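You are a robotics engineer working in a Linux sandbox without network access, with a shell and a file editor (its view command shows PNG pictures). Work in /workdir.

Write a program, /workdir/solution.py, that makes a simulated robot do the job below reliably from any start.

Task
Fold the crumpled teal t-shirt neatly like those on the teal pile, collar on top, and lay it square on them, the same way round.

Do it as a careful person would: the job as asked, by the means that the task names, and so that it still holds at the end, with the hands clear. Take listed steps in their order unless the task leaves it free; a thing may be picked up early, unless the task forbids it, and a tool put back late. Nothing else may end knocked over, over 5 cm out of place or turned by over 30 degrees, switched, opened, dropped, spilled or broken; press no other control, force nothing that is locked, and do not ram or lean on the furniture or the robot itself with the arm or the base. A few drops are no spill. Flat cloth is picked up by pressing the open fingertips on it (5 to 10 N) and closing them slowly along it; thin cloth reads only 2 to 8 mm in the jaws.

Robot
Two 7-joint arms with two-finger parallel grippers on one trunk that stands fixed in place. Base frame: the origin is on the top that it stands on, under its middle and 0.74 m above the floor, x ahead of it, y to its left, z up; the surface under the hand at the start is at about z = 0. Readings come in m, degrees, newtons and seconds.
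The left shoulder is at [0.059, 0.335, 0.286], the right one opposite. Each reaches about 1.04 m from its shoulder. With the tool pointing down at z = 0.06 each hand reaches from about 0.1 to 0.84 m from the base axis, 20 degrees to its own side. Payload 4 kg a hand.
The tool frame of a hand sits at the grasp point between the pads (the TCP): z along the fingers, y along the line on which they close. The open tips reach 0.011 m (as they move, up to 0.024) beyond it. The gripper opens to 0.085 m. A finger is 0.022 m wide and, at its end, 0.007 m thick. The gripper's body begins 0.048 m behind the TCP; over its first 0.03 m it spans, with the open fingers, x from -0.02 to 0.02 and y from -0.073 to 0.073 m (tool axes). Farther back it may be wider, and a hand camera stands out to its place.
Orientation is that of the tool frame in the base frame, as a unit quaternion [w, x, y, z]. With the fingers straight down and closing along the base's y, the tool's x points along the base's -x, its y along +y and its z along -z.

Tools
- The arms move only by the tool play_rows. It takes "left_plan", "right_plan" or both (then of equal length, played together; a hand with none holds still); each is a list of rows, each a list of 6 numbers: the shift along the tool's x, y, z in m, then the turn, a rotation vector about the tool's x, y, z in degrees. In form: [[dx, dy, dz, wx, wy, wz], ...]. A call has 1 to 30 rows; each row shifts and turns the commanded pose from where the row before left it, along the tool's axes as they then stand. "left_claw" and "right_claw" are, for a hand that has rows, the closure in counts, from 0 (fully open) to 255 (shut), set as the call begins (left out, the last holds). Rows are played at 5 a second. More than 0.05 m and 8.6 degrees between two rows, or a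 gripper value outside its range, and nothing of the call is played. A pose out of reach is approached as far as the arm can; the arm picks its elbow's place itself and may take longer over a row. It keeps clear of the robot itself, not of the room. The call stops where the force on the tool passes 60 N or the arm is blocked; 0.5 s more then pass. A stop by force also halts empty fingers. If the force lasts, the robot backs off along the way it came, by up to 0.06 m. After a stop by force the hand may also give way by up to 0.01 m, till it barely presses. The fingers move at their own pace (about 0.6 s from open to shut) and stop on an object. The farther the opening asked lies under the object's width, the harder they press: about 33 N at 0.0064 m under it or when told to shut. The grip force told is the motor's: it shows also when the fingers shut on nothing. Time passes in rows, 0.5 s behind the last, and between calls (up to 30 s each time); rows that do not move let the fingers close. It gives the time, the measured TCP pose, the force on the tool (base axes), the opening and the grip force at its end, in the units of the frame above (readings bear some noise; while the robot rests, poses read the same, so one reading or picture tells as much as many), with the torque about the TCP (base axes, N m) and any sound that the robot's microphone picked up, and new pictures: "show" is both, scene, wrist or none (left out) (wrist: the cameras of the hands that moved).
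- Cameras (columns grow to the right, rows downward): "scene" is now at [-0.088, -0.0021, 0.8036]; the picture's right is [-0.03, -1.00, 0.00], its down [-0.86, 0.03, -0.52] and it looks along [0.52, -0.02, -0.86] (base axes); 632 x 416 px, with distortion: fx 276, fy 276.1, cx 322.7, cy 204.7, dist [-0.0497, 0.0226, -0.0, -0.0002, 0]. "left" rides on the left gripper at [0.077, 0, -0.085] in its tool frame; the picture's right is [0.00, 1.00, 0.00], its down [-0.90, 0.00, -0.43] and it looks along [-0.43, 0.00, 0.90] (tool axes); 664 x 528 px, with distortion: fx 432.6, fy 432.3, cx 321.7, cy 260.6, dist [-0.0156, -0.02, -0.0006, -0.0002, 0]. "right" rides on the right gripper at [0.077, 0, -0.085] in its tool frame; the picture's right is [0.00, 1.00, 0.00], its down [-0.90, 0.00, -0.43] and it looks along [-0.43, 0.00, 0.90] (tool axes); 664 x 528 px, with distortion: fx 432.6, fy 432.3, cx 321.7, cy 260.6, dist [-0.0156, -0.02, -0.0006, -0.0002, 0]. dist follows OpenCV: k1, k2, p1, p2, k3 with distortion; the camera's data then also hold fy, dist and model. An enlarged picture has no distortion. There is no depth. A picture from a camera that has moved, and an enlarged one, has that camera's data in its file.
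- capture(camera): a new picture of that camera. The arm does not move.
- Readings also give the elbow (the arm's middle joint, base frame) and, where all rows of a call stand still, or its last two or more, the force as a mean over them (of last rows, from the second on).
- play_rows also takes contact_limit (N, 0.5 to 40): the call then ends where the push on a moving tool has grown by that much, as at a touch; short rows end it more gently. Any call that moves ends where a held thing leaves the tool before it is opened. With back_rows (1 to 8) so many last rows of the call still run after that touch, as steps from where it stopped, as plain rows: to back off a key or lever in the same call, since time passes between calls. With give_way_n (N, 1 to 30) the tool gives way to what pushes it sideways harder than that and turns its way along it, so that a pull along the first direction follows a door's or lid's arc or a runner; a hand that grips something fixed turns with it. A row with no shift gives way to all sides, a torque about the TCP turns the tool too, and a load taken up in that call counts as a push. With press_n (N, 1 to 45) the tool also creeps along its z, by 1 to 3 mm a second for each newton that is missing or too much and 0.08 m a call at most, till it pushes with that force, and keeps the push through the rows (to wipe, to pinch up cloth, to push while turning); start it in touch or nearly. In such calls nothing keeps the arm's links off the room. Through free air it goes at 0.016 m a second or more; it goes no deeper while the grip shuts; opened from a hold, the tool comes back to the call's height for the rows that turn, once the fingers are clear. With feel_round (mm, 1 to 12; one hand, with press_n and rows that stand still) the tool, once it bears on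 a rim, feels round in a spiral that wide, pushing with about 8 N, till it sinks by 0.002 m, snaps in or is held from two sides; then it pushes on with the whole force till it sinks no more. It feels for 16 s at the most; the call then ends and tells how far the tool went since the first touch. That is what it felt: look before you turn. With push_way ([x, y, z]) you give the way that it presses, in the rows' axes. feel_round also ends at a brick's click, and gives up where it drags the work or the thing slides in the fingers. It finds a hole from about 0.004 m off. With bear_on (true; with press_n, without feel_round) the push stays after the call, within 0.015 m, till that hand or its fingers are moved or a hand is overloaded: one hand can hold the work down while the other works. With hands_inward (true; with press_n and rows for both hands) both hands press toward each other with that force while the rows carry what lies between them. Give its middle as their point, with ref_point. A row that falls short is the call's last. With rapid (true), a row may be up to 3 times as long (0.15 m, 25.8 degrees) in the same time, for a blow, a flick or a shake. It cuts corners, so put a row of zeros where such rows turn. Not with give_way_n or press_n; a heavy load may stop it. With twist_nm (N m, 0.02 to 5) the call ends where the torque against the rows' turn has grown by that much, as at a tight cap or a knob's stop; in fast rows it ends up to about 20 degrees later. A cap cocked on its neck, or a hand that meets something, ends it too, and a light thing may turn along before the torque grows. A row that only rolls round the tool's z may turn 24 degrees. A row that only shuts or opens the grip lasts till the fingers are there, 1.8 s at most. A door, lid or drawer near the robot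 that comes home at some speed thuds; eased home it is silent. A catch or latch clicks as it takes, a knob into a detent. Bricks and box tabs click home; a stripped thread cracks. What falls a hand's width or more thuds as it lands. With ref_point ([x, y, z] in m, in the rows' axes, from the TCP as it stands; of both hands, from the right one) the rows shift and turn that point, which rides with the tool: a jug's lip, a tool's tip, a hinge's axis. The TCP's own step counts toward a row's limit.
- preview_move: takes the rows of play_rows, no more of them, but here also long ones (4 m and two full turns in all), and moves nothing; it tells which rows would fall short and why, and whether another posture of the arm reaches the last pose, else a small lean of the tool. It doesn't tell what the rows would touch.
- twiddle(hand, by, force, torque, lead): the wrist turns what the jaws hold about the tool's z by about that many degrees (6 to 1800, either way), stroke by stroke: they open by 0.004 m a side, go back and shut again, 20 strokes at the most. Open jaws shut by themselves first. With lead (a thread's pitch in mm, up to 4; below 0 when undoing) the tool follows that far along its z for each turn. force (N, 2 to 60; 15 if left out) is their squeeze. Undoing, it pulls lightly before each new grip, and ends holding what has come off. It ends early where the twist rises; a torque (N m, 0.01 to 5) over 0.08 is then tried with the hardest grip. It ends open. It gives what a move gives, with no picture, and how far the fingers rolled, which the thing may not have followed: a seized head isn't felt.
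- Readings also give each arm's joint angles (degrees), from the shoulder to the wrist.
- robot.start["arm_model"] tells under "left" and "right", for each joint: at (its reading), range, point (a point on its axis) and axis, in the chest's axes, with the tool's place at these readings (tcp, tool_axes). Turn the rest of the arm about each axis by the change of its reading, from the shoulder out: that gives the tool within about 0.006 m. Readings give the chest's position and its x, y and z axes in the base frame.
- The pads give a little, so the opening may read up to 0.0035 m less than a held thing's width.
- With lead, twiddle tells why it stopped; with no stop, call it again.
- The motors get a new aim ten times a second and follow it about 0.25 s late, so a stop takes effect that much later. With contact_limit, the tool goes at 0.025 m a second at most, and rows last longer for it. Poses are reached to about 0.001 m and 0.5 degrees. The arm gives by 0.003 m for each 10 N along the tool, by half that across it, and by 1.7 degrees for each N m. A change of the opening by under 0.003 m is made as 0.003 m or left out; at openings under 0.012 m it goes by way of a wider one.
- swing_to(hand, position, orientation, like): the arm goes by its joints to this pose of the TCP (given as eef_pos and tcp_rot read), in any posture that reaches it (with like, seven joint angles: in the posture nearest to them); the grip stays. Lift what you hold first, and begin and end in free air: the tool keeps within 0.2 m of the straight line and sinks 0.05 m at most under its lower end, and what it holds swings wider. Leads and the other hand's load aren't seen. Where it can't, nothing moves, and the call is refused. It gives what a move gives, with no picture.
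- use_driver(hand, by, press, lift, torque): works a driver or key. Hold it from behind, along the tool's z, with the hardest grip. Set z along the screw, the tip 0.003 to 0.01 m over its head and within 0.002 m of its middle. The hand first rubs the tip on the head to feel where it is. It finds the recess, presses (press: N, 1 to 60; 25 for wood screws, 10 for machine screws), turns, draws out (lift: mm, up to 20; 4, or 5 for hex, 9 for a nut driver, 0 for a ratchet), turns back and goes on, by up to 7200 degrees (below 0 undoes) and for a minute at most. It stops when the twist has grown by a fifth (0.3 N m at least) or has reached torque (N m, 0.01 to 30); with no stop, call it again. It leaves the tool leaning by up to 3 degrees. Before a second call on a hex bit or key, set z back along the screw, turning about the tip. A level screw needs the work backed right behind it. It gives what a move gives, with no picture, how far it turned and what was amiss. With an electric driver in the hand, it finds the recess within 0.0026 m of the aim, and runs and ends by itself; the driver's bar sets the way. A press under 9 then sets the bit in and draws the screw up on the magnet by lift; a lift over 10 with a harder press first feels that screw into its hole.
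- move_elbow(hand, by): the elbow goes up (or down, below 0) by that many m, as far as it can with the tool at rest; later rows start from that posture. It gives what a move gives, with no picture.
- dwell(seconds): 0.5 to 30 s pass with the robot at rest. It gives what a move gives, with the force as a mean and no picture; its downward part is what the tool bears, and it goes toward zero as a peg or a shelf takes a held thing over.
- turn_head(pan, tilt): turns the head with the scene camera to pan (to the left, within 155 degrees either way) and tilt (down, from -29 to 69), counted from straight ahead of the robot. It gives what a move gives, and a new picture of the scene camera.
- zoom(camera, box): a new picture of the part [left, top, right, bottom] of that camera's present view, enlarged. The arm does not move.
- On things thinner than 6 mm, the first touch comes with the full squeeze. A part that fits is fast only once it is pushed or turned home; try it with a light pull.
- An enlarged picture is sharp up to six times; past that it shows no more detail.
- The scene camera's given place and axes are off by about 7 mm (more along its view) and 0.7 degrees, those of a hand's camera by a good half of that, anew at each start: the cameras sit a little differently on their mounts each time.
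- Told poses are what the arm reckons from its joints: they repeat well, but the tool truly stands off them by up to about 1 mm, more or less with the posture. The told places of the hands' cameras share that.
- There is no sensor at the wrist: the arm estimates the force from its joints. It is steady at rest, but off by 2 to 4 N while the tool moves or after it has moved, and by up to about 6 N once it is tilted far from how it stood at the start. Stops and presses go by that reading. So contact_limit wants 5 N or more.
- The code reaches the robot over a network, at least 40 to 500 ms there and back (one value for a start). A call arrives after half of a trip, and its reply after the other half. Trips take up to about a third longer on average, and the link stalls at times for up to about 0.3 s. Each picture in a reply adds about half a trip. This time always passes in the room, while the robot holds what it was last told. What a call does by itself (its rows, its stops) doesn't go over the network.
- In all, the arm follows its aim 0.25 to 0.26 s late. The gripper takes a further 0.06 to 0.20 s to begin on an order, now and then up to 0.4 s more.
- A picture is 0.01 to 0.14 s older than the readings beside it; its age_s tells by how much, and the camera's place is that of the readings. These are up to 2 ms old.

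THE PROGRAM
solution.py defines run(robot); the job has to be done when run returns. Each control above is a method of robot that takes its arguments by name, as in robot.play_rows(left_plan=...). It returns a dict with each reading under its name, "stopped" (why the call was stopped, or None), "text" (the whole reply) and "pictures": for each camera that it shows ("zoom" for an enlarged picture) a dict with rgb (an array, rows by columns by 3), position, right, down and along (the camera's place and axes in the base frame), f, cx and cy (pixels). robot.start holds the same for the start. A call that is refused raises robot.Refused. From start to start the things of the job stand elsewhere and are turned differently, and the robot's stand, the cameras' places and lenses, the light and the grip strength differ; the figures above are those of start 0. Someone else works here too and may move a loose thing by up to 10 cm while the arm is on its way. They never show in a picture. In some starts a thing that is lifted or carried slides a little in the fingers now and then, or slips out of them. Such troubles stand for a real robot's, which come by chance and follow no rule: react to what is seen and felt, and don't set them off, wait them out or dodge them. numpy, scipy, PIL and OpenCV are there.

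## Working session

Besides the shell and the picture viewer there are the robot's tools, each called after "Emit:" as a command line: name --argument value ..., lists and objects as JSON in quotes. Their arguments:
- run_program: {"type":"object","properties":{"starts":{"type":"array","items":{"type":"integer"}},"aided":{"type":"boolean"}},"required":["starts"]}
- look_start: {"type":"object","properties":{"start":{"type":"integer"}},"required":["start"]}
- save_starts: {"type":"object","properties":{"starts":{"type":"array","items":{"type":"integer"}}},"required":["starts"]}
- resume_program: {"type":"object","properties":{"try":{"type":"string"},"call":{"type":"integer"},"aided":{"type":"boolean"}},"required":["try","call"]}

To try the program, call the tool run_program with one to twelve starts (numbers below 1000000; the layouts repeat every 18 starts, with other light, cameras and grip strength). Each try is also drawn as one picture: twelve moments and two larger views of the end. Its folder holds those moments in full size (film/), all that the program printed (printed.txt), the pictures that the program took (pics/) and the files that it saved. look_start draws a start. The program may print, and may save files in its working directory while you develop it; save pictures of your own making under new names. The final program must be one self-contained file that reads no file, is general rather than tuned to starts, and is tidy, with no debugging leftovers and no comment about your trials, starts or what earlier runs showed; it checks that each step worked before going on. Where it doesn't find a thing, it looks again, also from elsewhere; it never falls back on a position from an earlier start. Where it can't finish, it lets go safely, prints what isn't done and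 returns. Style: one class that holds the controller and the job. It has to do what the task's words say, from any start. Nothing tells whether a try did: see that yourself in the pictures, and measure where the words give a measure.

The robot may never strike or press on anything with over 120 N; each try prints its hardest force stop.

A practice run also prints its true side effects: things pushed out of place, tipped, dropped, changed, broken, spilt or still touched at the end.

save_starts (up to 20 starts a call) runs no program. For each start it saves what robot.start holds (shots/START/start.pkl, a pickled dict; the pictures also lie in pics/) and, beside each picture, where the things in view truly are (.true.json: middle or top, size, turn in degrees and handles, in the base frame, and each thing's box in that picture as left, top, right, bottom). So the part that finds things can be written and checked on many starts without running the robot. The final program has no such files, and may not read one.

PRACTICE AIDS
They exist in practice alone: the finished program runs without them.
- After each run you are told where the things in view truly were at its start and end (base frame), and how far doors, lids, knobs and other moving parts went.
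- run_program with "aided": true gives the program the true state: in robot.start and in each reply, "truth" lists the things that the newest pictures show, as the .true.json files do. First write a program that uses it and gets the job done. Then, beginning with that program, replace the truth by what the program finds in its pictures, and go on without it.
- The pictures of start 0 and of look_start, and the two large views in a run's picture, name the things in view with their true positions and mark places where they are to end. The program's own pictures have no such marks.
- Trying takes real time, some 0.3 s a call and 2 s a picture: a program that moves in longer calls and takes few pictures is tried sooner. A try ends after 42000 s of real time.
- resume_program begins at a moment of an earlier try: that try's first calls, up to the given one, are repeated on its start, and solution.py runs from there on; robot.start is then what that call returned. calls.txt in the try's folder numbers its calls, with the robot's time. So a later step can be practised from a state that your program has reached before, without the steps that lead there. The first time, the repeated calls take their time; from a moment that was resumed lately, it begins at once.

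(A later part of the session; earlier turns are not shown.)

```bash
cd /workdir/src; wc -l *; cat p0_head* p1_vision*
```

```text
   69 p0_head.py
  176 p1_vision.py
  155 p2_shape.py
  271 p3_arm.py
  761 p4_class.py
 1432 total
"""Folds a crumpled t-shirt and lays it on the pile of folded ones.

Lengths are in m and angles in degrees, all in the base frame. A hand's pose is the vector
[x, y, z, azimuth, lean_x, lean_y]: the place of the shut fingertips, the side to which the hand's
camera stands out (the fingers close across it) and the lean of the fingers from straight down.
"""
import contextlib
import itertools
from types import SimpleNamespace

import cv2
import numpy as np
from scipy import ndimage, optimize
from scipy.spatial.transform import Rotation

HANDS = ('left', 'right')
SIDE = {'left': 1.0, 'right': -1.0}

# Top views: a row is a step along x and a column a step along y.
CELL = 0.0015
CORNER = np.array([-0.3, -0.96])
SHAPE = (800, 1280)

EDGE_STEP = 0.002

# The robot
TIP = 0.024                     # shut fingertips beyond the TCP
FULL_OPENING = 0.0855
UPPER_ARM, FOREARM, HAND = 0.4208, 0.3143, 0.3335
CHEST = np.array([0, 0, 0.2858])
SHOULDER = {hand: CHEST + [0.06, 0.33 * SIDE[hand], 0] for hand in HANDS}
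ROW_TURN = 8.0

# Balls (x, y, z, radius) that enclose a hand, in its tool axes from the fingertips, and the fixed parts.
HAND_BALLS = np.array([[0, 0, -0.022, 0.02], [0, 0.032, -0.07, 0.03], [0, -0.032, -0.07, 0.03],
                       [0, 0, -0.115, 0.044], [0, 0, -0.17, 0.047], [0, 0, -0.25, 0.047], [0, 0, -HAND, 0.052],
                       [0.086, 0, -0.115, 0.034], [0.056, 0.028, -0.185, 0.026], [0.056, -0.028, -0.185, 0.026]])
TRUNK_BALLS = np.array([[0.06, y, z, radius] for y in (0.33, -0.33)
                        for z, radius in ((0.03, 0.05), (0.09, 0.05), (0.15, 0.05), (0.22, 0.055), (0.286, 0.065))]
                       + [[0, 0, 0.04, 0.048], [0.03, 0, 0.115, 0.036], [-0.09, 0, 0.8, 0.08]]
                       + [[-0.02 - 0.08 * z, 0, z, 0.042] for z in np.arange(0.14, 0.75, 0.08)])

COMFORT = 0.025                 # the margin below which a pose begins to cost
LEAST_MARGINS = (0.0, -0.008)   # the margins that a way is tried with

# How readily a pose gives way: degrees of azimuth, of lean toward the camera's side and of lean across it.
RIGID = 0.01
PINCHING = (18.0, 18.0, 2.0)
CARRYING = (35.0, 30.0, 30.0)
LANDING = (25.0, 20.0, 20.0)
GRABBING = (45.0, 18.0, 2.0)
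DANGLING = (90.0, 40.0, 40.0)
LAYING = [CARRYING] * 7 + [LANDING] * 3
FOLDING = [PINCHING] + [LANDING] * 6 + [CARRYING] * 2
PILING = [(5, 18, 2)] + [(10, 25, 25)] * 6 + [(1, 20, 20)] * 4 + [(1, 15, 6)] * 2 + [LANDING] * 2
PARK = {hand: np.array([0.37, 0.35 * SIDE[hand], 0.33, 0, 0, 0]) for hand in HANDS}

# The t-shirt, spread out
SHIRT_LENGTH = 0.435
HEM_WIDTH = 0.31
LAYER = 0.0009
# How far it hangs from one tip, from two tips, from its shoulders and from its hem
LINE_DEPTH, SPREAD_DEPTH, SHOULDER_DEPTH, HEM_DEPTH = 0.44, 0.31, 0.36, 0.415

# The job
SIZE_TOLERANCE = 0.021
STICKING_OUT = 0.012
UNREACHABLE = 80.0              # the cost of a place where a step is out of reach
TIME_LIMIT, STEP_LIMIT = 750.0, 45

# ---------------------------------------------------------------- plane geometry

def unit(vector):
    vector = np.asarray(vector, float)
    return vector / np.maximum(np.linalg.norm(vector, axis=-1, keepdims=True), 1e-9)


def heading(angle):
    """The level unit vector at this angle."""
    return np.stack([np.cos(np.radians(angle)), np.sin(np.radians(angle))], -1)


def bearing(vector):
    vector = np.asarray(vector, float)
    return np.degrees(np.arctan2(vector[..., 1], vector[..., 0]))


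def left_of(vector):
    vector = np.asarray(vector, float)
    return np.stack([-vector[..., 1], vector[..., 0]], -1)


def wrapped(angle):
    return (angle + 180.0) % 360.0 - 180.0


def distance(a, b):
    return np.linalg.norm(np.asarray(a, float) - b, axis=-1)


# ---------------------------------------------------------------- cameras

def camera_axes(picture):
    return np.stack([picture['right'], picture['down'], picture['along']], 1)


def remounted(picture, error):
    """The picture with its camera shifted and turned by error, in the camera's own axes."""
    axes = camera_axes(picture)
    right, down, along = (axes @ Rotation.from_rotvec(error[3:]).as_matrix()).T
    return {**picture, 'position': picture['position'] + axes @ error[:3], 'right': right, 'down': down, 'along': along}


def project(picture, points):
    """The pixels (column, row) that show these points; far outside the picture where none does."""
    local = (np.asarray(points, float) - picture['position']) @ camera_axes(picture)
    x, y = np.moveaxis(local[..., :2] / np.maximum(local[..., 2:], 1e-3), -1, 0)
    k1, k2, p1, p2, k3 = picture.get('dist', np.zeros(5))
    r2 = np.minimum(x * x + y * y, 2.5)
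    gain = 1 + r2 * (k1 + r2 * (k2 + r2 * k3))
    column = picture['cx'] + picture['f'] * (x * gain + 2 * p1 * x * y + p2 * (r2 + 2 * x * x))
    row = picture['cy'] + picture.get('fy', picture['f']) * (y * gain + 2 * p2 * x * y + p1 * (r2 + 2 * y * y))
    return np.where((r2 < 2.5)[..., None], np.stack([column, row], -1), -1e4)


def at_height(points, z):
    points = np.asarray(points, float)
    return np.concatenate([points, np.full(points.shape[:-1] + (1,), z)], -1)


def cell_points(cells):
    return CORNER + CELL * np.asarray(cells, float)


def point_cells(points):
    return np.clip(np.rint((np.asarray(points) - CORNER) / CELL).astype(int), 0, np.array(SHAPE) - 1)


def sample(raster, points):
    cells = point_cells(points)
    return raster[cells[..., 0], cells[..., 1]]


def top_view(picture, z=0.0):
    """The picture as if everything in it lay at height z and were seen from above; black where unseen."""
    coarse = np.stack(np.meshgrid(np.arange(1.5, SHAPE[0], 4), np.arange(1.5, SHAPE[1], 4), indexing='ij'), -1)
    pixels = project(picture, at_height(cell_points(coarse), z)).astype(np.float32)
    return cv2.remap(picture['rgb'], cv2.resize(pixels, SHAPE[::-1]), None, cv2.INTER_LINEAR)


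def disc(radius):
    size = 2 * int(round(radius / CELL)) + 1
    return cv2.getStructuringElement(cv2.MORPH_ELLIPSE, (size, size))


def morph(mask, operation, radius):
    return cv2.morphologyEx(mask.astype(np.uint8), operation, disc(radius)) > 0


def hues(image):
    """The logarithms of red over green and of green over blue, and the brightness."""
    smooth = cv2.GaussianBlur(image.astype(np.float32), (0, 0), 0.8) + 3
    red, green, blue = np.moveaxis(smooth, -1, 0)
    return np.log(red / green), np.log(green / blue), green


def wood_mask(image):
    """Where a top view shows the bare table: the prevailing warm colour, paler in glare and deeper in shade."""
    red, yellow, bright = hues(image)
    warm = (red > 0.02) & (red < 0.33) & (yellow > 0.13) & (yellow > red) & (bright > 50)
    if warm.sum() < 1000:
        return warm
    deeper = yellow - np.median(yellow[warm])
    redder = red - np.median(red[warm]) - 0.45 * deeper
    like = (abs(redder) < 0.06) & (deeper > -0.17) & (deeper < 0.35) & (bright > 35)
    return morph(morph(like, cv2.MORPH_CLOSE, 0.003), cv2.MORPH_OPEN, 0.012)


def floor_mask(image, table):
    """Where a top view shows the floor, which is a good deal redder than the table."""
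    red, yellow, bright = hues(image)
    like = (red > np.median(red[table]) + 0.2) & (yellow > 0.1) & (bright > 12)
    return morph(morph(like, cv2.MORPH_CLOSE, 0.009), cv2.MORPH_OPEN, 0.025)


def largest_part(mask):
    labels = ndimage.label(morph(mask, cv2.MORPH_CLOSE, 0.015))[0]
    return ndimage.binary_fill_holes(labels == np.bincount(labels[labels > 0]).argmax())


def depth_in(mask):
    """How far each cell lies inside a mask; below 0 outside."""
    return CELL * (ndimage.distance_transform_edt(mask) - ndimage.distance_transform_edt(~mask))


def wood_grain(picture):
    """The fine pattern of the table in a top view, and where there is any."""
    image = top_view(picture)
    wood = morph(wood_mask(image), cv2.MORPH_ERODE, 0.01)
    shade = np.log(image[..., 1:].sum(-1, dtype=np.float32) + 4)
    return (cv2.GaussianBlur(shade, (0, 0), 1.2) - cv2.GaussianBlur(shade, (0, 0), 5)) * wood, wood


def grain_matches(first, second, half=28, reach=30):
    """Pairs of table points at which two results of wood_grain show the same patch."""
    pairs, margin = [], half + reach
    for row, column in itertools.product(range(margin, SHAPE[0] - margin, 36), range(margin, SHAPE[1] - margin, 36)):
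        patch = np.s_[row - half:row + half + 1, column - half:column + half + 1]
        if second[1][patch].mean() < 0.95 or first[1][patch].mean() < 0.8:
            continue
        window = first[0][row - margin:row + margin + 1, column - margin:column + margin + 1]
        score = cv2.matchTemplate(window, second[0][patch], cv2.TM_CCOEFF_NORMED)
        i, j = np.unravel_index(score.argmax(), score.shape)
        if score[i, j] < 0.6 or min(i, j) == 0 or max(i, j) == 2 * reach:
            continue
        fine = [0.5 * (a - c) / min(a - 2 * b + c, -1e-6) for a, b, c in (score[i - 1:i + 2, j], score[i, j - 1:j + 2])]
        pairs.append([[row + i - reach + fine[0], column + j - reach + fine[1]], [row, column]])
    return cell_points(np.reshape(pairs, (-1, 2, 2)))


def mount_errors(views):
    """How each camera sits on its mount, from the table's grain in (camera name, picture) views."""
    names = ['scene', *HANDS]
    grains = [wood_grain(picture) for _, picture in views]
    links = []
    for a, b in itertools.combinations(range(len(views)), 2):
        pairs = grain_matches(grains[a], grains[b]) if views[b][0] != 'scene' else []
        if len(pairs) >= 4:
            links.append([(*views[k], at_height(pairs[:, end], 0.0)) for end, k in enumerate((a, b))])
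    spread = np.array([[0.006] * 3 + [0.01] * 3] + 2 * [[0.004] * 3 + [0.006] * 3])

    def landing(name, picture, points, errors):
        true = remounted(picture, errors[names.index(name)])
        rays = (points - picture['position']) @ camera_axes(picture) @ camera_axes(true).T
        return (true['position'] - rays * true['position'][2] / rays[:, 2:])[:, :2]

    def misfit(scaled):
        errors = scaled.reshape(3, 6) * spread
        return np.concatenate([0.5 * scaled] + [(landing(*a, errors) - landing(*b, errors)).ravel() / 0.0015 for a, b in links])

    rough = optimize.least_squares(misfit, np.zeros(18), loss='soft_l1').x
    fit = optimize.least_squares(misfit, rough, loss='cauchy')
    agreeing = int((abs(fit.fun[18:]).reshape(-1, 2).max(1) < 1.5).sum())
    return dict(zip(names, fit.x.reshape(3, 6) * spread)), agreeing
```

```bash
cd /workdir/src; cat p2_shape* p3_arm*
```

```text
# ---------------------------------------------------------------- cloth in a top view

def print_mask(image):
    """The red of the print on a shirt's front."""
    red, _, bright = hues(image)
    return (red > 0.72) & (image[..., 0] > 110) & (bright > 15)


def shows_print(image):
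    """Whether a picture of hanging cloth shows the print, which glare may pale, in the midst of teal."""
    red, yellow, bright = hues(image)
    teal = (red < -0.1) & (yellow > -0.17) & (yellow < 0.3) & (bright > 12)
    inside = ndimage.binary_fill_holes(ndimage.binary_closing(teal, iterations=3))
    return (inside & (red > 0.45) & (red - yellow > 0.35)).sum() > 0.001 * teal.size


def cloth_patches(image, least=0.008):
    """Masks of the teal things in a top view that cover at least that area, the largest first."""
    red, yellow, bright = hues(image)
    teal = morph((red < -0.14) & (yellow > -0.17) & (yellow < 0.3) & (bright > 12), cv2.MORPH_OPEN, 0.0015)
    cloth = teal | (morph(print_mask(image), cv2.MORPH_DILATE, 0.004) & morph(teal, cv2.MORPH_CLOSE, 0.025))
    labels, count = ndimage.label(morph(cloth, cv2.MORPH_CLOSE, 0.003))
    areas = np.bincount(labels.ravel(), minlength=count + 1)[1:] * CELL ** 2
    return [ndimage.binary_fill_holes(labels == k + 1) for k in np.argsort(-areas) if areas[k] > least]


def outline(mask):
    """The edge of a mask as evenly spaced points, counterclockwise."""
    contour = max(cv2.findContours(mask.astype(np.uint8), cv2.RETR_EXTERNAL, cv2.CHAIN_APPROX_NONE)[0], key=len)
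    points = ndimage.gaussian_filter1d(cell_points(contour[:, 0, ::-1]), 1.5, axis=0, mode='wrap')
    if (left_of(points) * np.roll(points, -1, 0)).sum() < 0:
        points = points[::-1]
    closed = np.vstack([points, points[:1]])
    along = np.r_[0, np.cumsum(distance(closed[1:], closed[:-1]))]
    even = np.arange(0, along[-1], EDGE_STEP)
    return np.stack([np.interp(even, along, closed[:, k]) for k in (0, 1)], 1)


def shape_of(mask, image):
    cells = np.argwhere(mask)
    marks = cell_points(np.argwhere(print_mask(image) & mask))
    return SimpleNamespace(mask=mask, image=image, edge=outline(mask), centre=cell_points(cells.mean(0)),
                           area=len(cells) * CELL ** 2, marks=marks, printed=len(marks) * CELL ** 2)


def corners(edge, scale=0.03, least=42.0):
    """The outward corners of an outline, in order: index, point, turn and the way into the cloth."""
    span = int(scale / EDGE_STEP)
    behind, ahead = unit(edge - np.roll(edge, span, 0)), unit(np.roll(edge, -span, 0) - edge)
    turn = wrapped(bearing(ahead) - bearing(behind))
    peaks = (turn >= ndimage.maximum_filter1d(turn, 2 * span - 1, mode='wrap')) & (turn > least)
    return [SimpleNamespace(index=k, point=edge[k], turn=turn[k], inward=unit(ahead[k] - behind[k]))
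            for k in np.flatnonzero(peaks)]


def square_ends(edge, widths, side, bow):
    """Straight stretches of an outline between two roughly right-angled corners, the truest first.

    Their width lies within widths, they bow by bow at most, and the edges next to them are followed for side.
    """
    found, ends = corners(edge), []
    for first, second in itertools.permutations(found, 2):
        width = distance(first.point, second.point)
        steps = (second.index - first.index) % len(edge)
        if not widths[0] < width < widths[1] or steps * EDGE_STEP > 1.25 * width:
            continue
        across = unit(second.point - first.point)
        inward = left_of(across)
        sag = abs((edge[(first.index + np.arange(steps)) % len(edge)] - first.point) @ inward).max()
        run = int(side / EDGE_STEP)
        sides = [edge[(first.index - run) % len(edge)] - first.point, edge[(second.index + run) % len(edge)] - second.point]
        skew = max(abs(wrapped(bearing(way) - bearing(inward))) for way in sides)
        if sag < bow and skew < 35 and min(np.linalg.norm(sides, axis=1)) > 0.85 * side:
            flaw = sag / bow + skew / 35 + 2 * abs(width - np.mean(widths)) / np.ptp(widths)
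            ends.append(SimpleNamespace(points=np.array([first.point, second.point]), middle=(first.point + second.point) / 2,
                                        across=across, inward=inward, width=width, flaw=flaw))
    return sorted(ends, key=lambda end: end.flaw)


def squared_up(shape, angle):
    """A frame for a shape whose long sides run at roughly this angle.

    Its origin is the middle of the near end (the hem or the fold); edge is the outline in that frame.
    """
    ways = bearing(np.roll(shape.edge, -10, 0) - np.roll(shape.edge, 10, 0))
    for spread in (30, 12, 8):
        off = wrapped(2 * (ways - angle)) / 2
        sides = [off[(abs(off) < spread) & (np.sign(heading(ways) @ heading(angle)) == sign)] for sign in (1, -1)]
        angle += np.mean([np.median(side) for side in sides if len(side) > 10] or [0])
    axes = np.array([heading(angle), left_of(heading(angle))])
    edge = shape.edge @ axes.T
    near = np.percentile(edge[:, 0], 8)
    band = edge[(edge[:, 0] > near + 0.04) & (edge[:, 0] < near + 0.14), 1]
    sides = [np.median(band[sign * (band - band.mean()) > 0]) for sign in (1, -1)]
    middle, width = np.mean(sides), sides[0] - sides[1]
    near = np.median(edge[(abs(edge[:, 1] - middle) < 0.4 * width) & (edge[:, 0] < near + 0.06), 0])
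    edge = edge - [near, middle]
    return SimpleNamespace(origin=np.array([near, middle]) @ axes, angle=angle, edge=edge, width=width,
                           length=edge[:, 0].max(), shape=shape)


def profile(frame, way, offsets):
    """How far a frame's outline reaches in a way along one of its axes, at these offsets along the other."""
    near = abs(frame.edge @ np.abs(way)[::-1] - np.asarray(offsets)[..., None]) < EDGE_STEP
    return np.where(near, frame.edge @ way, -1).max(-1)


def flank(frame, side):
    """Points along the left (1) or right (-1) side of a frame's outline: how far along and how far out."""
    along = np.arange(0.004, frame.length - 0.03, EDGE_STEP)
    return along, profile(frame, (0, side), along)


def side_grips(frame, side):
    """Where to take a side of a flat shirt, at its hem and at its sleeve: how far along and how far out."""
    along, out = flank(frame, side)
    hem = along[(out > frame.width / 2 - 0.012).argmax()] + 0.011
    out = ndimage.uniform_filter1d(out, 9)
    sleeve = along[np.where(along > 0.2, out + 0.15 * along, -1).argmax()]
    return [(at, np.interp(at, along, out)) for at in (hem, sleeve)]


def neck_in(frame):
    """How far the neck lies to the left in a frame, and by how much the outline there departs from a collar's."""
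    across, offsets = np.arange(-0.14, 0.14, EDGE_STEP), np.linspace(-0.064, 0.064, 65)
    collar = np.where(abs(offsets) < 0.05, -0.018 * (1 - (offsets / 0.05) ** 2), -0.4 * (abs(offsets) - 0.05))
    windows = np.lib.stride_tricks.sliding_window_view(profile(frame, (1, 0), across), len(offsets))
    misfit = (windows - collar).std(1)
    return across[misfit.argmin() + len(offsets) // 2], misfit.min()


def box_round(edge):
    """The centre, length, width and lengthwise angle of the smallest rectangle round an outline."""
    points = cv2.boxPoints(cv2.minAreaRect(edge.astype(np.float32))).astype(float)
    short, long = sorted([points[1] - points[0], points[2] - points[1]], key=np.linalg.norm)
    return points.mean(0), np.linalg.norm(long), np.linalg.norm(short), bearing(long)


def crossing(rays):
    """The point that lies closest to these (origin, point) rays."""
    across = [np.eye(3) - np.outer(unit(point - origin), unit(point - origin)) for origin, point in rays]
    return np.linalg.lstsq(np.vstack(across), np.concatenate([m @ ray[0] for m, ray in zip(across, rays)]), rcond=None)[0]


def ring(centre, radius):
    return centre + radius * heading(np.arange(0, 360, 15))


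def filled(points):
    """A mask of the convex area round these points."""
    mask = np.zeros(SHAPE, np.uint8)
    cv2.fillConvexPoly(mask, cv2.convexHull(point_cells(points)[:, ::-1].astype(np.int32)), 1)
    return mask > 0


# ---------------------------------------------------------------- arms

def tool_axes(poses):
    """The tool's x, y and z axes, as columns, for any number of poses."""
    poses = np.asarray(poses, float)
    flat = poses.reshape(-1, 6)
    turn = Rotation.from_rotvec(np.radians(flat[:, 3:4] - 180) * [0, 0, 1])
    lean = Rotation.from_rotvec(at_height(-left_of(np.radians(flat[:, 4:])), 0.0))
    return ((lean * turn).as_matrix() * [-1, 1, -1]).reshape(poses.shape[:-1] + (3, 3))


def read_pose(reply, hand, near):
    """The measured pose of a hand, with the azimuth that is closest to near."""
    axes = Rotation.from_quat(np.roll(reply[f'{hand}_tcp_rot'], -1)).as_matrix()
    lean = np.degrees(np.arccos(np.clip(-axes[2, 2], -1, 1))) * unit(axes[:2, 2])
    level = tool_axes([0, 0, 0, 0, *lean])
    azimuth = np.degrees(np.arctan2(-axes[:, 0] @ level[:, 1], axes[:, 0] @ level[:, 0]))
    return np.r_[reply[f'{hand}_eef_pos'] + TIP * axes[:, 2], near + wrapped(azimuth - near), lean]


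def rows_between(poses):
    """The rows of play_rows that lead through these poses."""
    axes = tool_axes(poses)
    tcp = np.asarray(poses)[:, :3] - TIP * axes[..., 2]
    shifts = np.einsum('nij,ni->nj', axes[:-1], np.diff(tcp, axis=0))
    turns = Rotation.from_matrix(np.einsum('nij,nik->njk', axes[:-1], axes[1:])).as_rotvec(degrees=True)
    return np.hstack([shifts, turns]).tolist()


def gap(first, second):
    """The least free distance between two sets of balls."""
    (a, a_radii), (b, b_radii) = first, second
    squares = (a * a).sum(-1)[..., :, None] + (b * b).sum(-1)[..., None, :] - 2 * a @ np.swapaxes(b, -1, -2)
    return (np.sqrt(np.maximum(squares, 0)) - a_radii[:, None] - b_radii).min((-1, -2))


def arm_balls(poses, axes, elbow, shoulder, space):
    """The balls round an arm, and their margins (m) to the trunk, the table and the bounds of the free space."""
    wrist = poses[..., :3] - HAND * axes[..., 2]
    links = [wrist + share * (elbow - wrist) for share in (0.25, 0.5, 0.75, 1.0)]
    links += [elbow + share * (shoulder - elbow) for share in (0.25, 0.5, 0.75)]
    hand = poses[..., None, :3] + HAND_BALLS[:, :3] @ np.swapaxes(axes, -1, -2)
    centres = np.concatenate([hand, np.stack(links, -2)], -2)
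    radii = np.r_[HAND_BALLS[:, 3], 0.05, 0.05, 0.055, 0.065, 0.055, 0.055, 0.055]
    margins = [gap((centres[..., :-3, :], radii[:-3]), (TRUNK_BALLS[:, :3], TRUNK_BALLS[:, 3])),
               (centres[..., 3:, 2] - radii[3:]).min(-1), (sample(space, centres[..., :2]) - radii).min(-1) - 0.01]
    return (centres, radii), margins


def posture(hand, poses, space):
    """The balls round an arm that comes to these poses from its parking place, and its margins (m) to all limits."""
    poses = np.asarray(poses, float)
    axes, shoulder = tool_axes(poses), SHOULDER[hand]
    wrist = poses[..., :3] - HAND * axes[..., 2]
    reach, way = distance(wrist, shoulder), unit(wrist - shoulder)
    outward, up = unit(way[..., :2]), unit([0, 0, 1] - way * way[..., 2:])
    span = np.clip(reach, 0.15, 0.73)[..., None]
    foot = (UPPER_ARM ** 2 - FOREARM ** 2 + span ** 2) / (2 * span)
    # The elbow swivels to the side as the hand leans and turns.
    swivel = -np.radians(0.65 * (poses[..., 4:] * left_of(outward)).sum(-1) + 0.14 * bearing(way) + 0.04 * poses[..., 3])
    out = np.cos(swivel)[..., None] * up + np.sin(swivel)[..., None] * at_height(left_of(outward), 0.0)
    elbow = shoulder + foot * way + np.sqrt(UPPER_ARM ** 2 - foot ** 2) * out
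    forearm = np.einsum('...i,...ij->...j', unit(wrist - elbow), axes)
    bend = np.degrees(np.arccos(np.clip(forearm[..., 2], -1, 1)))
    twist = poses[..., 3] - bearing(way)
    twist += wrapped(bearing(forearm) - twist)
    swayed = np.min([sample(space, elbow[..., :2] + sway * left_of(outward)) for sway in (0.05, -0.05)], 0)
    balls, margins = arm_balls(poses, axes, elbow, shoulder, space)
    margins += [0.722 - reach, reach - 0.245, 0.002 * (113 - bend), 0.002 * (168 - abs(twist)),
                0.5 * (((elbow - shoulder)[..., :2] * outward).sum(-1) + 0.06), 0.5 * (swayed - 0.06)]
    return balls, np.stack(margins, -1)


def joint_frames(model, angles):
    """The places and axes of an arm's joints, and its TCP and tool axes, at these joint angles."""
    turn, shift, places, axes = np.eye(3), CHEST, [], []
    turns = Rotation.from_rotvec(np.radians(angles - model['at'])[:, None] * model['axis']).as_matrix()
    for point, axis, own in zip(model['point'], model['axis'], turns):
        places.append(shift + turn @ point)
        axes.append(turn @ axis)
        turn = turn @ own
        shift = places[-1] - turn @ point
    return np.array(places), np.array(axes), shift + turn @ model['tcp'], turn @ np.transpose(model['tool_axes'])


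def followed(hand, poses, space, model, angles):
    """Like posture, for an arm that sets out with these joint angles and turns its joints as little as it can."""
    path, elbows, misses, wanted = [], [], [], tool_axes(poses)
    for pose, axes in zip(poses, wanted):
        for _ in range(4):
            places, pivots, tcp, tool = joint_frames(model, angles)
            miss = np.r_[pose[:3] - TIP * axes[:, 2] - tcp, 0.3 * Rotation.from_matrix(axes @ tool.T).as_rotvec()]
            if np.linalg.norm(miss) < 0.001:
                break
            slopes = np.vstack([np.cross(pivots, tcp - places).T, 0.3 * pivots.T])
            change = slopes.T @ np.linalg.solve(slopes @ slopes.T + 1e-4 * np.eye(6), miss)
            angles = angles + np.degrees(np.clip(change, -0.2, 0.2))
        path.append(angles)
        elbows.append(places[3])
        misses.append(np.linalg.norm(miss))
    path, elbows, (lowest, highest) = np.array(path), np.array(elbows), np.transpose(model['range'])
    balls, margins = arm_balls(poses, wanted, elbows, SHOULDER[hand], space)
    margins += [0.004 * (np.minimum(path - lowest, highest - path).min(1) - 2), 0.006 - np.array(misses)]
    return balls, np.stack(margins, -1)


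def uncrossed(poses):
    """How far one of the hands keeps to its own side of the line along the other's arm."""
    return np.max([-SIDE[hand] * (left_of(unit(poses[hand][..., :2] - SHOULDER[hand][:2]))
                                  * (poses[other][..., :2] - SHOULDER[hand][:2])).sum(-1) for hand, other in (HANDS, HANDS[::-1])], 0)


def hardship(margins):
    return 4 * (np.maximum(1 - margins / COMFORT, 0) ** 2).sum(-1)


def eased(wanted, give, space):
    """Turns and leans the wanted poses of both hands as far as reach and clearance ask for.

    wanted and give hold an array for each hand. give tells, for each pose, the degrees of azimuth, of lean toward
    the camera's side and of lean across it that cost one point. Returns the poses, their cost and their least margin.
    """
    def varied(hand, change):
        azimuth = wanted[hand][..., 3:4] + change[..., :1]
        side = heading(azimuth[..., 0])
        lean = wanted[hand][..., 4:] + change[..., 1:2] * side + change[..., 2:] * left_of(side)
        return np.concatenate([np.broadcast_to(wanted[hand][..., :3], change.shape), azimuth, lean], -1)

    changes = {hand: np.zeros(give[hand].shape) for hand in HANDS}
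    poses = dict(wanted)
    steps = np.vstack([np.zeros(3), np.eye(3), -np.eye(3)]).reshape((7,) + (1,) * (give['left'].ndim - 1) + (3,))
    for size in (12, 12, 12, 8, 6, 3, 3):
        for hand, other in (HANDS, HANDS[::-1]):
            tried = changes[hand] + size * steps
            balls, margins = posture(hand, varied(hand, tried), space)
            apart = gap(balls, posture(other, poses[other], space)[0])[..., None]
            cost = hardship(margins) + hardship(apart) + ((tried / give[hand]) ** 2).sum(-1)
            changes[hand] = np.take_along_axis(tried, cost.argmin(0)[None, ..., None], 0)[0]
            poses[hand] = varied(hand, changes[hand])
    (left, left_margins), (right, right_margins) = (posture(hand, poses[hand], space) for hand in HANDS)
    margins = np.concatenate([left_margins, right_margins, np.stack([gap(left, right), uncrossed(poses) - 0.03], -1)], -1)
    cost = hardship(margins) + sum(((changes[hand] / give[hand]) ** 2).sum(-1) for hand in HANDS)
    return poses, cost, margins.min(-1)


def plans(choices, give, resting, space, regrip=False, least=-0.006):
    """Feasible plans for these choices, the easiest first.

    A choice is (tracks by hand, extra cost); a hand without a track stays at its resting pose.
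    With regrip a hand may take its track with the camera on either side.
    """
    options = []
    for number, (tracks, extra) in enumerate(choices):
        sides = []
        for hand, track in tracks.items():
            twist = track[:, 3] - bearing(track[:, :2] - SHOULDER[hand][:2])
            turns = sorted(np.arange(-720, 721, 180), key=lambda turn: abs(twist + turn).max())[:2] if regrip else [0]
            sides.append([track + [0, 0, 0, turn, 0, 0] for turn in turns])
        options += [(number, dict(zip(tracks, picked)), extra) for picked in itertools.product(*sides)]
    give = np.asarray(give, float)
    wanted = {hand: np.array([tracks.get(hand, np.tile(resting[hand], (len(give), 1))) for _, tracks, _ in options]) for hand in HANDS}
    gives = {hand: np.array([give if hand in tracks else np.full_like(give, RIGID) for _, tracks, _ in options]) for hand in HANDS}
    poses, cost, margin = eased(wanted, gives, space)
    found = []
    for k, (number, tracks, extra) in enumerate(options):
        turning = sum(abs(poses[hand][k, 0, 3] - resting[hand][3]) + abs(poses[hand][k, -1, 3]) for hand in tracks)
        if margin[k].min() > least:
            found.append(SimpleNamespace(tracks={hand: poses[hand][k] for hand in tracks}, choice=number,
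                                         cost=cost[k].mean() + 0.3 * cost[k].max() + extra + turning / 900))
    return sorted(found, key=lambda plan: plan.cost)


def awkwardness(hand, poses, space):
    """A quick guess at how hard it is for a hand to bring its fingertips to these places."""
    points, z = poses[..., :2], poses[..., 2]
    radius = distance(points, SHOULDER[hand][:2])
    excess = [(0.28 - radius) / 0.06, (radius - 0.7 + 0.1 * z) / 0.05, (0.14 - distance(points, [0.01, 0])) / 0.03,
              (0.17 - distance(points, SHOULDER[hand][:2] * [1, -1])) / 0.03, (0.05 - points[..., 0]) / 0.05,
              (0.13 - sample(space, points)) / 0.03]
    return (np.maximum(excess, 0) ** 2).sum(0)


# ---------------------------------------------------------------- tracks
# A track is the row of poses that one hand goes through. Most are laid out in a frame of the cloth, whose first
# axis runs from the held edge toward the cloth that trails it (from hem to collar), and then placed on the table.

def spot(points, origin, angle):
    """Points of a frame at this origin and angle, in the base frame."""
    points = np.asarray(points, float)
    return origin + points[..., :1] * heading(angle) + points[..., 1:] * left_of(heading(angle))


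def placed(tracks, origin, angle):
    """Tracks of a frame at this origin and angle, in the base frame."""
    tracks = np.asarray(tracks, float)
    return np.concatenate([spot(tracks[..., :2], origin, angle), tracks[..., 2:4] + [0, angle], spot(tracks[..., 4:], 0, angle)], -1)


def either_way(tracks):
    """The ways to give one or two tracks to the hands."""
    return [dict(zip(hands, tracks)) for hands in itertools.permutations(HANDS, len(tracks))]


def fold_choices(tracks, origin, angle):
    """The choices for folding along tracks of a frame: by either hand, and at a cost with less lean."""
    tracks = placed(tracks, origin, angle)
    return [(way, cost) for share, cost in ((1, 0), (0.3, 3)) for way in either_way(tracks * [1, 1, 1, 1, share, share])]


def in_rows(start, ways, step):
    """The poses, one a row, that lead each hand from its start through its poses in ways."""
    legs = np.array([[start[hand], *way] for hand, way in ways.items()], float)
    rows = [legs[:, :0]]
    for begin, end in zip(legs.swapaxes(0, 1)[:-1], legs.swapaxes(0, 1)[1:]):
        lean = distance(end[:, 4:], begin[:, 4:])
        shift = distance(end[:, :3], begin[:, :3]) + TIP * np.radians(lean)
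        turn = np.hypot(abs(end - begin)[:, 3] + 0.4 * lean, lean)
        count = int(np.ceil(max(shift.max() / step, turn.max() / ROW_TURN, 1) - 1e-6))
        rows.append(np.linspace(begin, end, count + 1, axis=1)[:, 1:])
    return dict(zip(ways, np.concatenate(rows, 1)))


def withdrawn(track):
    """The track with two more poses, which take the opened fingers out of the cloth and above it."""
    back = np.array(track[-1], float)
    back[:3] += [0, 0, 0.005] - 0.035 * tool_axes(back)[:, 2]
    return np.vstack([track, back, back * [1, 1, 1, 1, 0.4, 0.4] + [0, 0, 0.07, 0, 0, 0]])


def lay_track(depth, offset, lean):
    """Lays hanging cloth down by drawing it over the table, to the frame's origin."""
    way = [(depth + 0.02, depth + 0.035, 0), (depth, depth, 0), (depth - 0.12, depth - 0.08, 0),
           (depth / 2 - 0.03, depth / 2, 0.3), (0.06, 0.08, 0.8), (0, 0.012, 1)]
    return withdrawn([[along, offset, z, 0, share * lean, 0] for along, z, share in way])


def fold_track(start, end, closing, lean, rise, low):
    """Carries the cloth at start over the fold line that lies about halfway to end."""
    start, end = np.asarray(start, float), np.asarray(end, float)
    back, height = unit(start - end), rise * distance(start, end) / 2
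    way = [(0, 0, 0), (0.05, 0.2, 0), (0.25, 0.72, 0.1), (0.5, 1, 0.4), (0.75, 0.7, 0.8), (0.95, 0.2, 1), (1, 0, 1)]
    return withdrawn([[*(start + share * (end - start)), low + up * height, closing + 90, *(leaning * lean * back)]
                      for share, up, leaning in way])


def side_by_side(middle, span):
    return {hand: middle + [0, SIDE[hand] * span / 2] for hand in HANDS}


def swing_tracks(start, end, heights):
    """Tracks that carry the line between the hands from the poses start to the places end, turning them with it."""
    lines = [poses['left'][:2] - poses['right'][:2] for poses in (start, end)]
    middles = [(poses['left'][:2] + poses['right'][:2]) / 2 for poses in (start, end)]
    turn, share = wrapped(bearing(lines[1]) - bearing(lines[0])), np.linspace(0, 1, len(heights))[:, None]
    spans = np.linalg.norm(lines, axis=1)
    line = heading(bearing(lines[0]) + turn * share[:, 0]) * (spans[0] + share * (spans[1] - spans[0]))
    middle = middles[0] + share * (middles[1] - middles[0])
    return {hand: np.hstack([middle + SIDE[hand] * line / 2, np.c_[heights], start[hand][3] + turn * share, 0 * line])
            for hand in HANDS}


def orbit(hand, start, end, count):
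    """Poses from start to end, both left out, that go round the hand's shoulder."""
    ends = np.array([start, end], float)
    arms = ends[:, :2] - SHOULDER[hand][:2]
    ends[:, 0], ends[:, 1] = np.linalg.norm(arms, axis=1), bearing(arms)
    poses = np.linspace(*ends, count + 2)[1:-1]
    poses[:, :2] = SHOULDER[hand][:2] + np.maximum(poses[:, :1], 0.24) * heading(poses[:, 1])
    return poses
```

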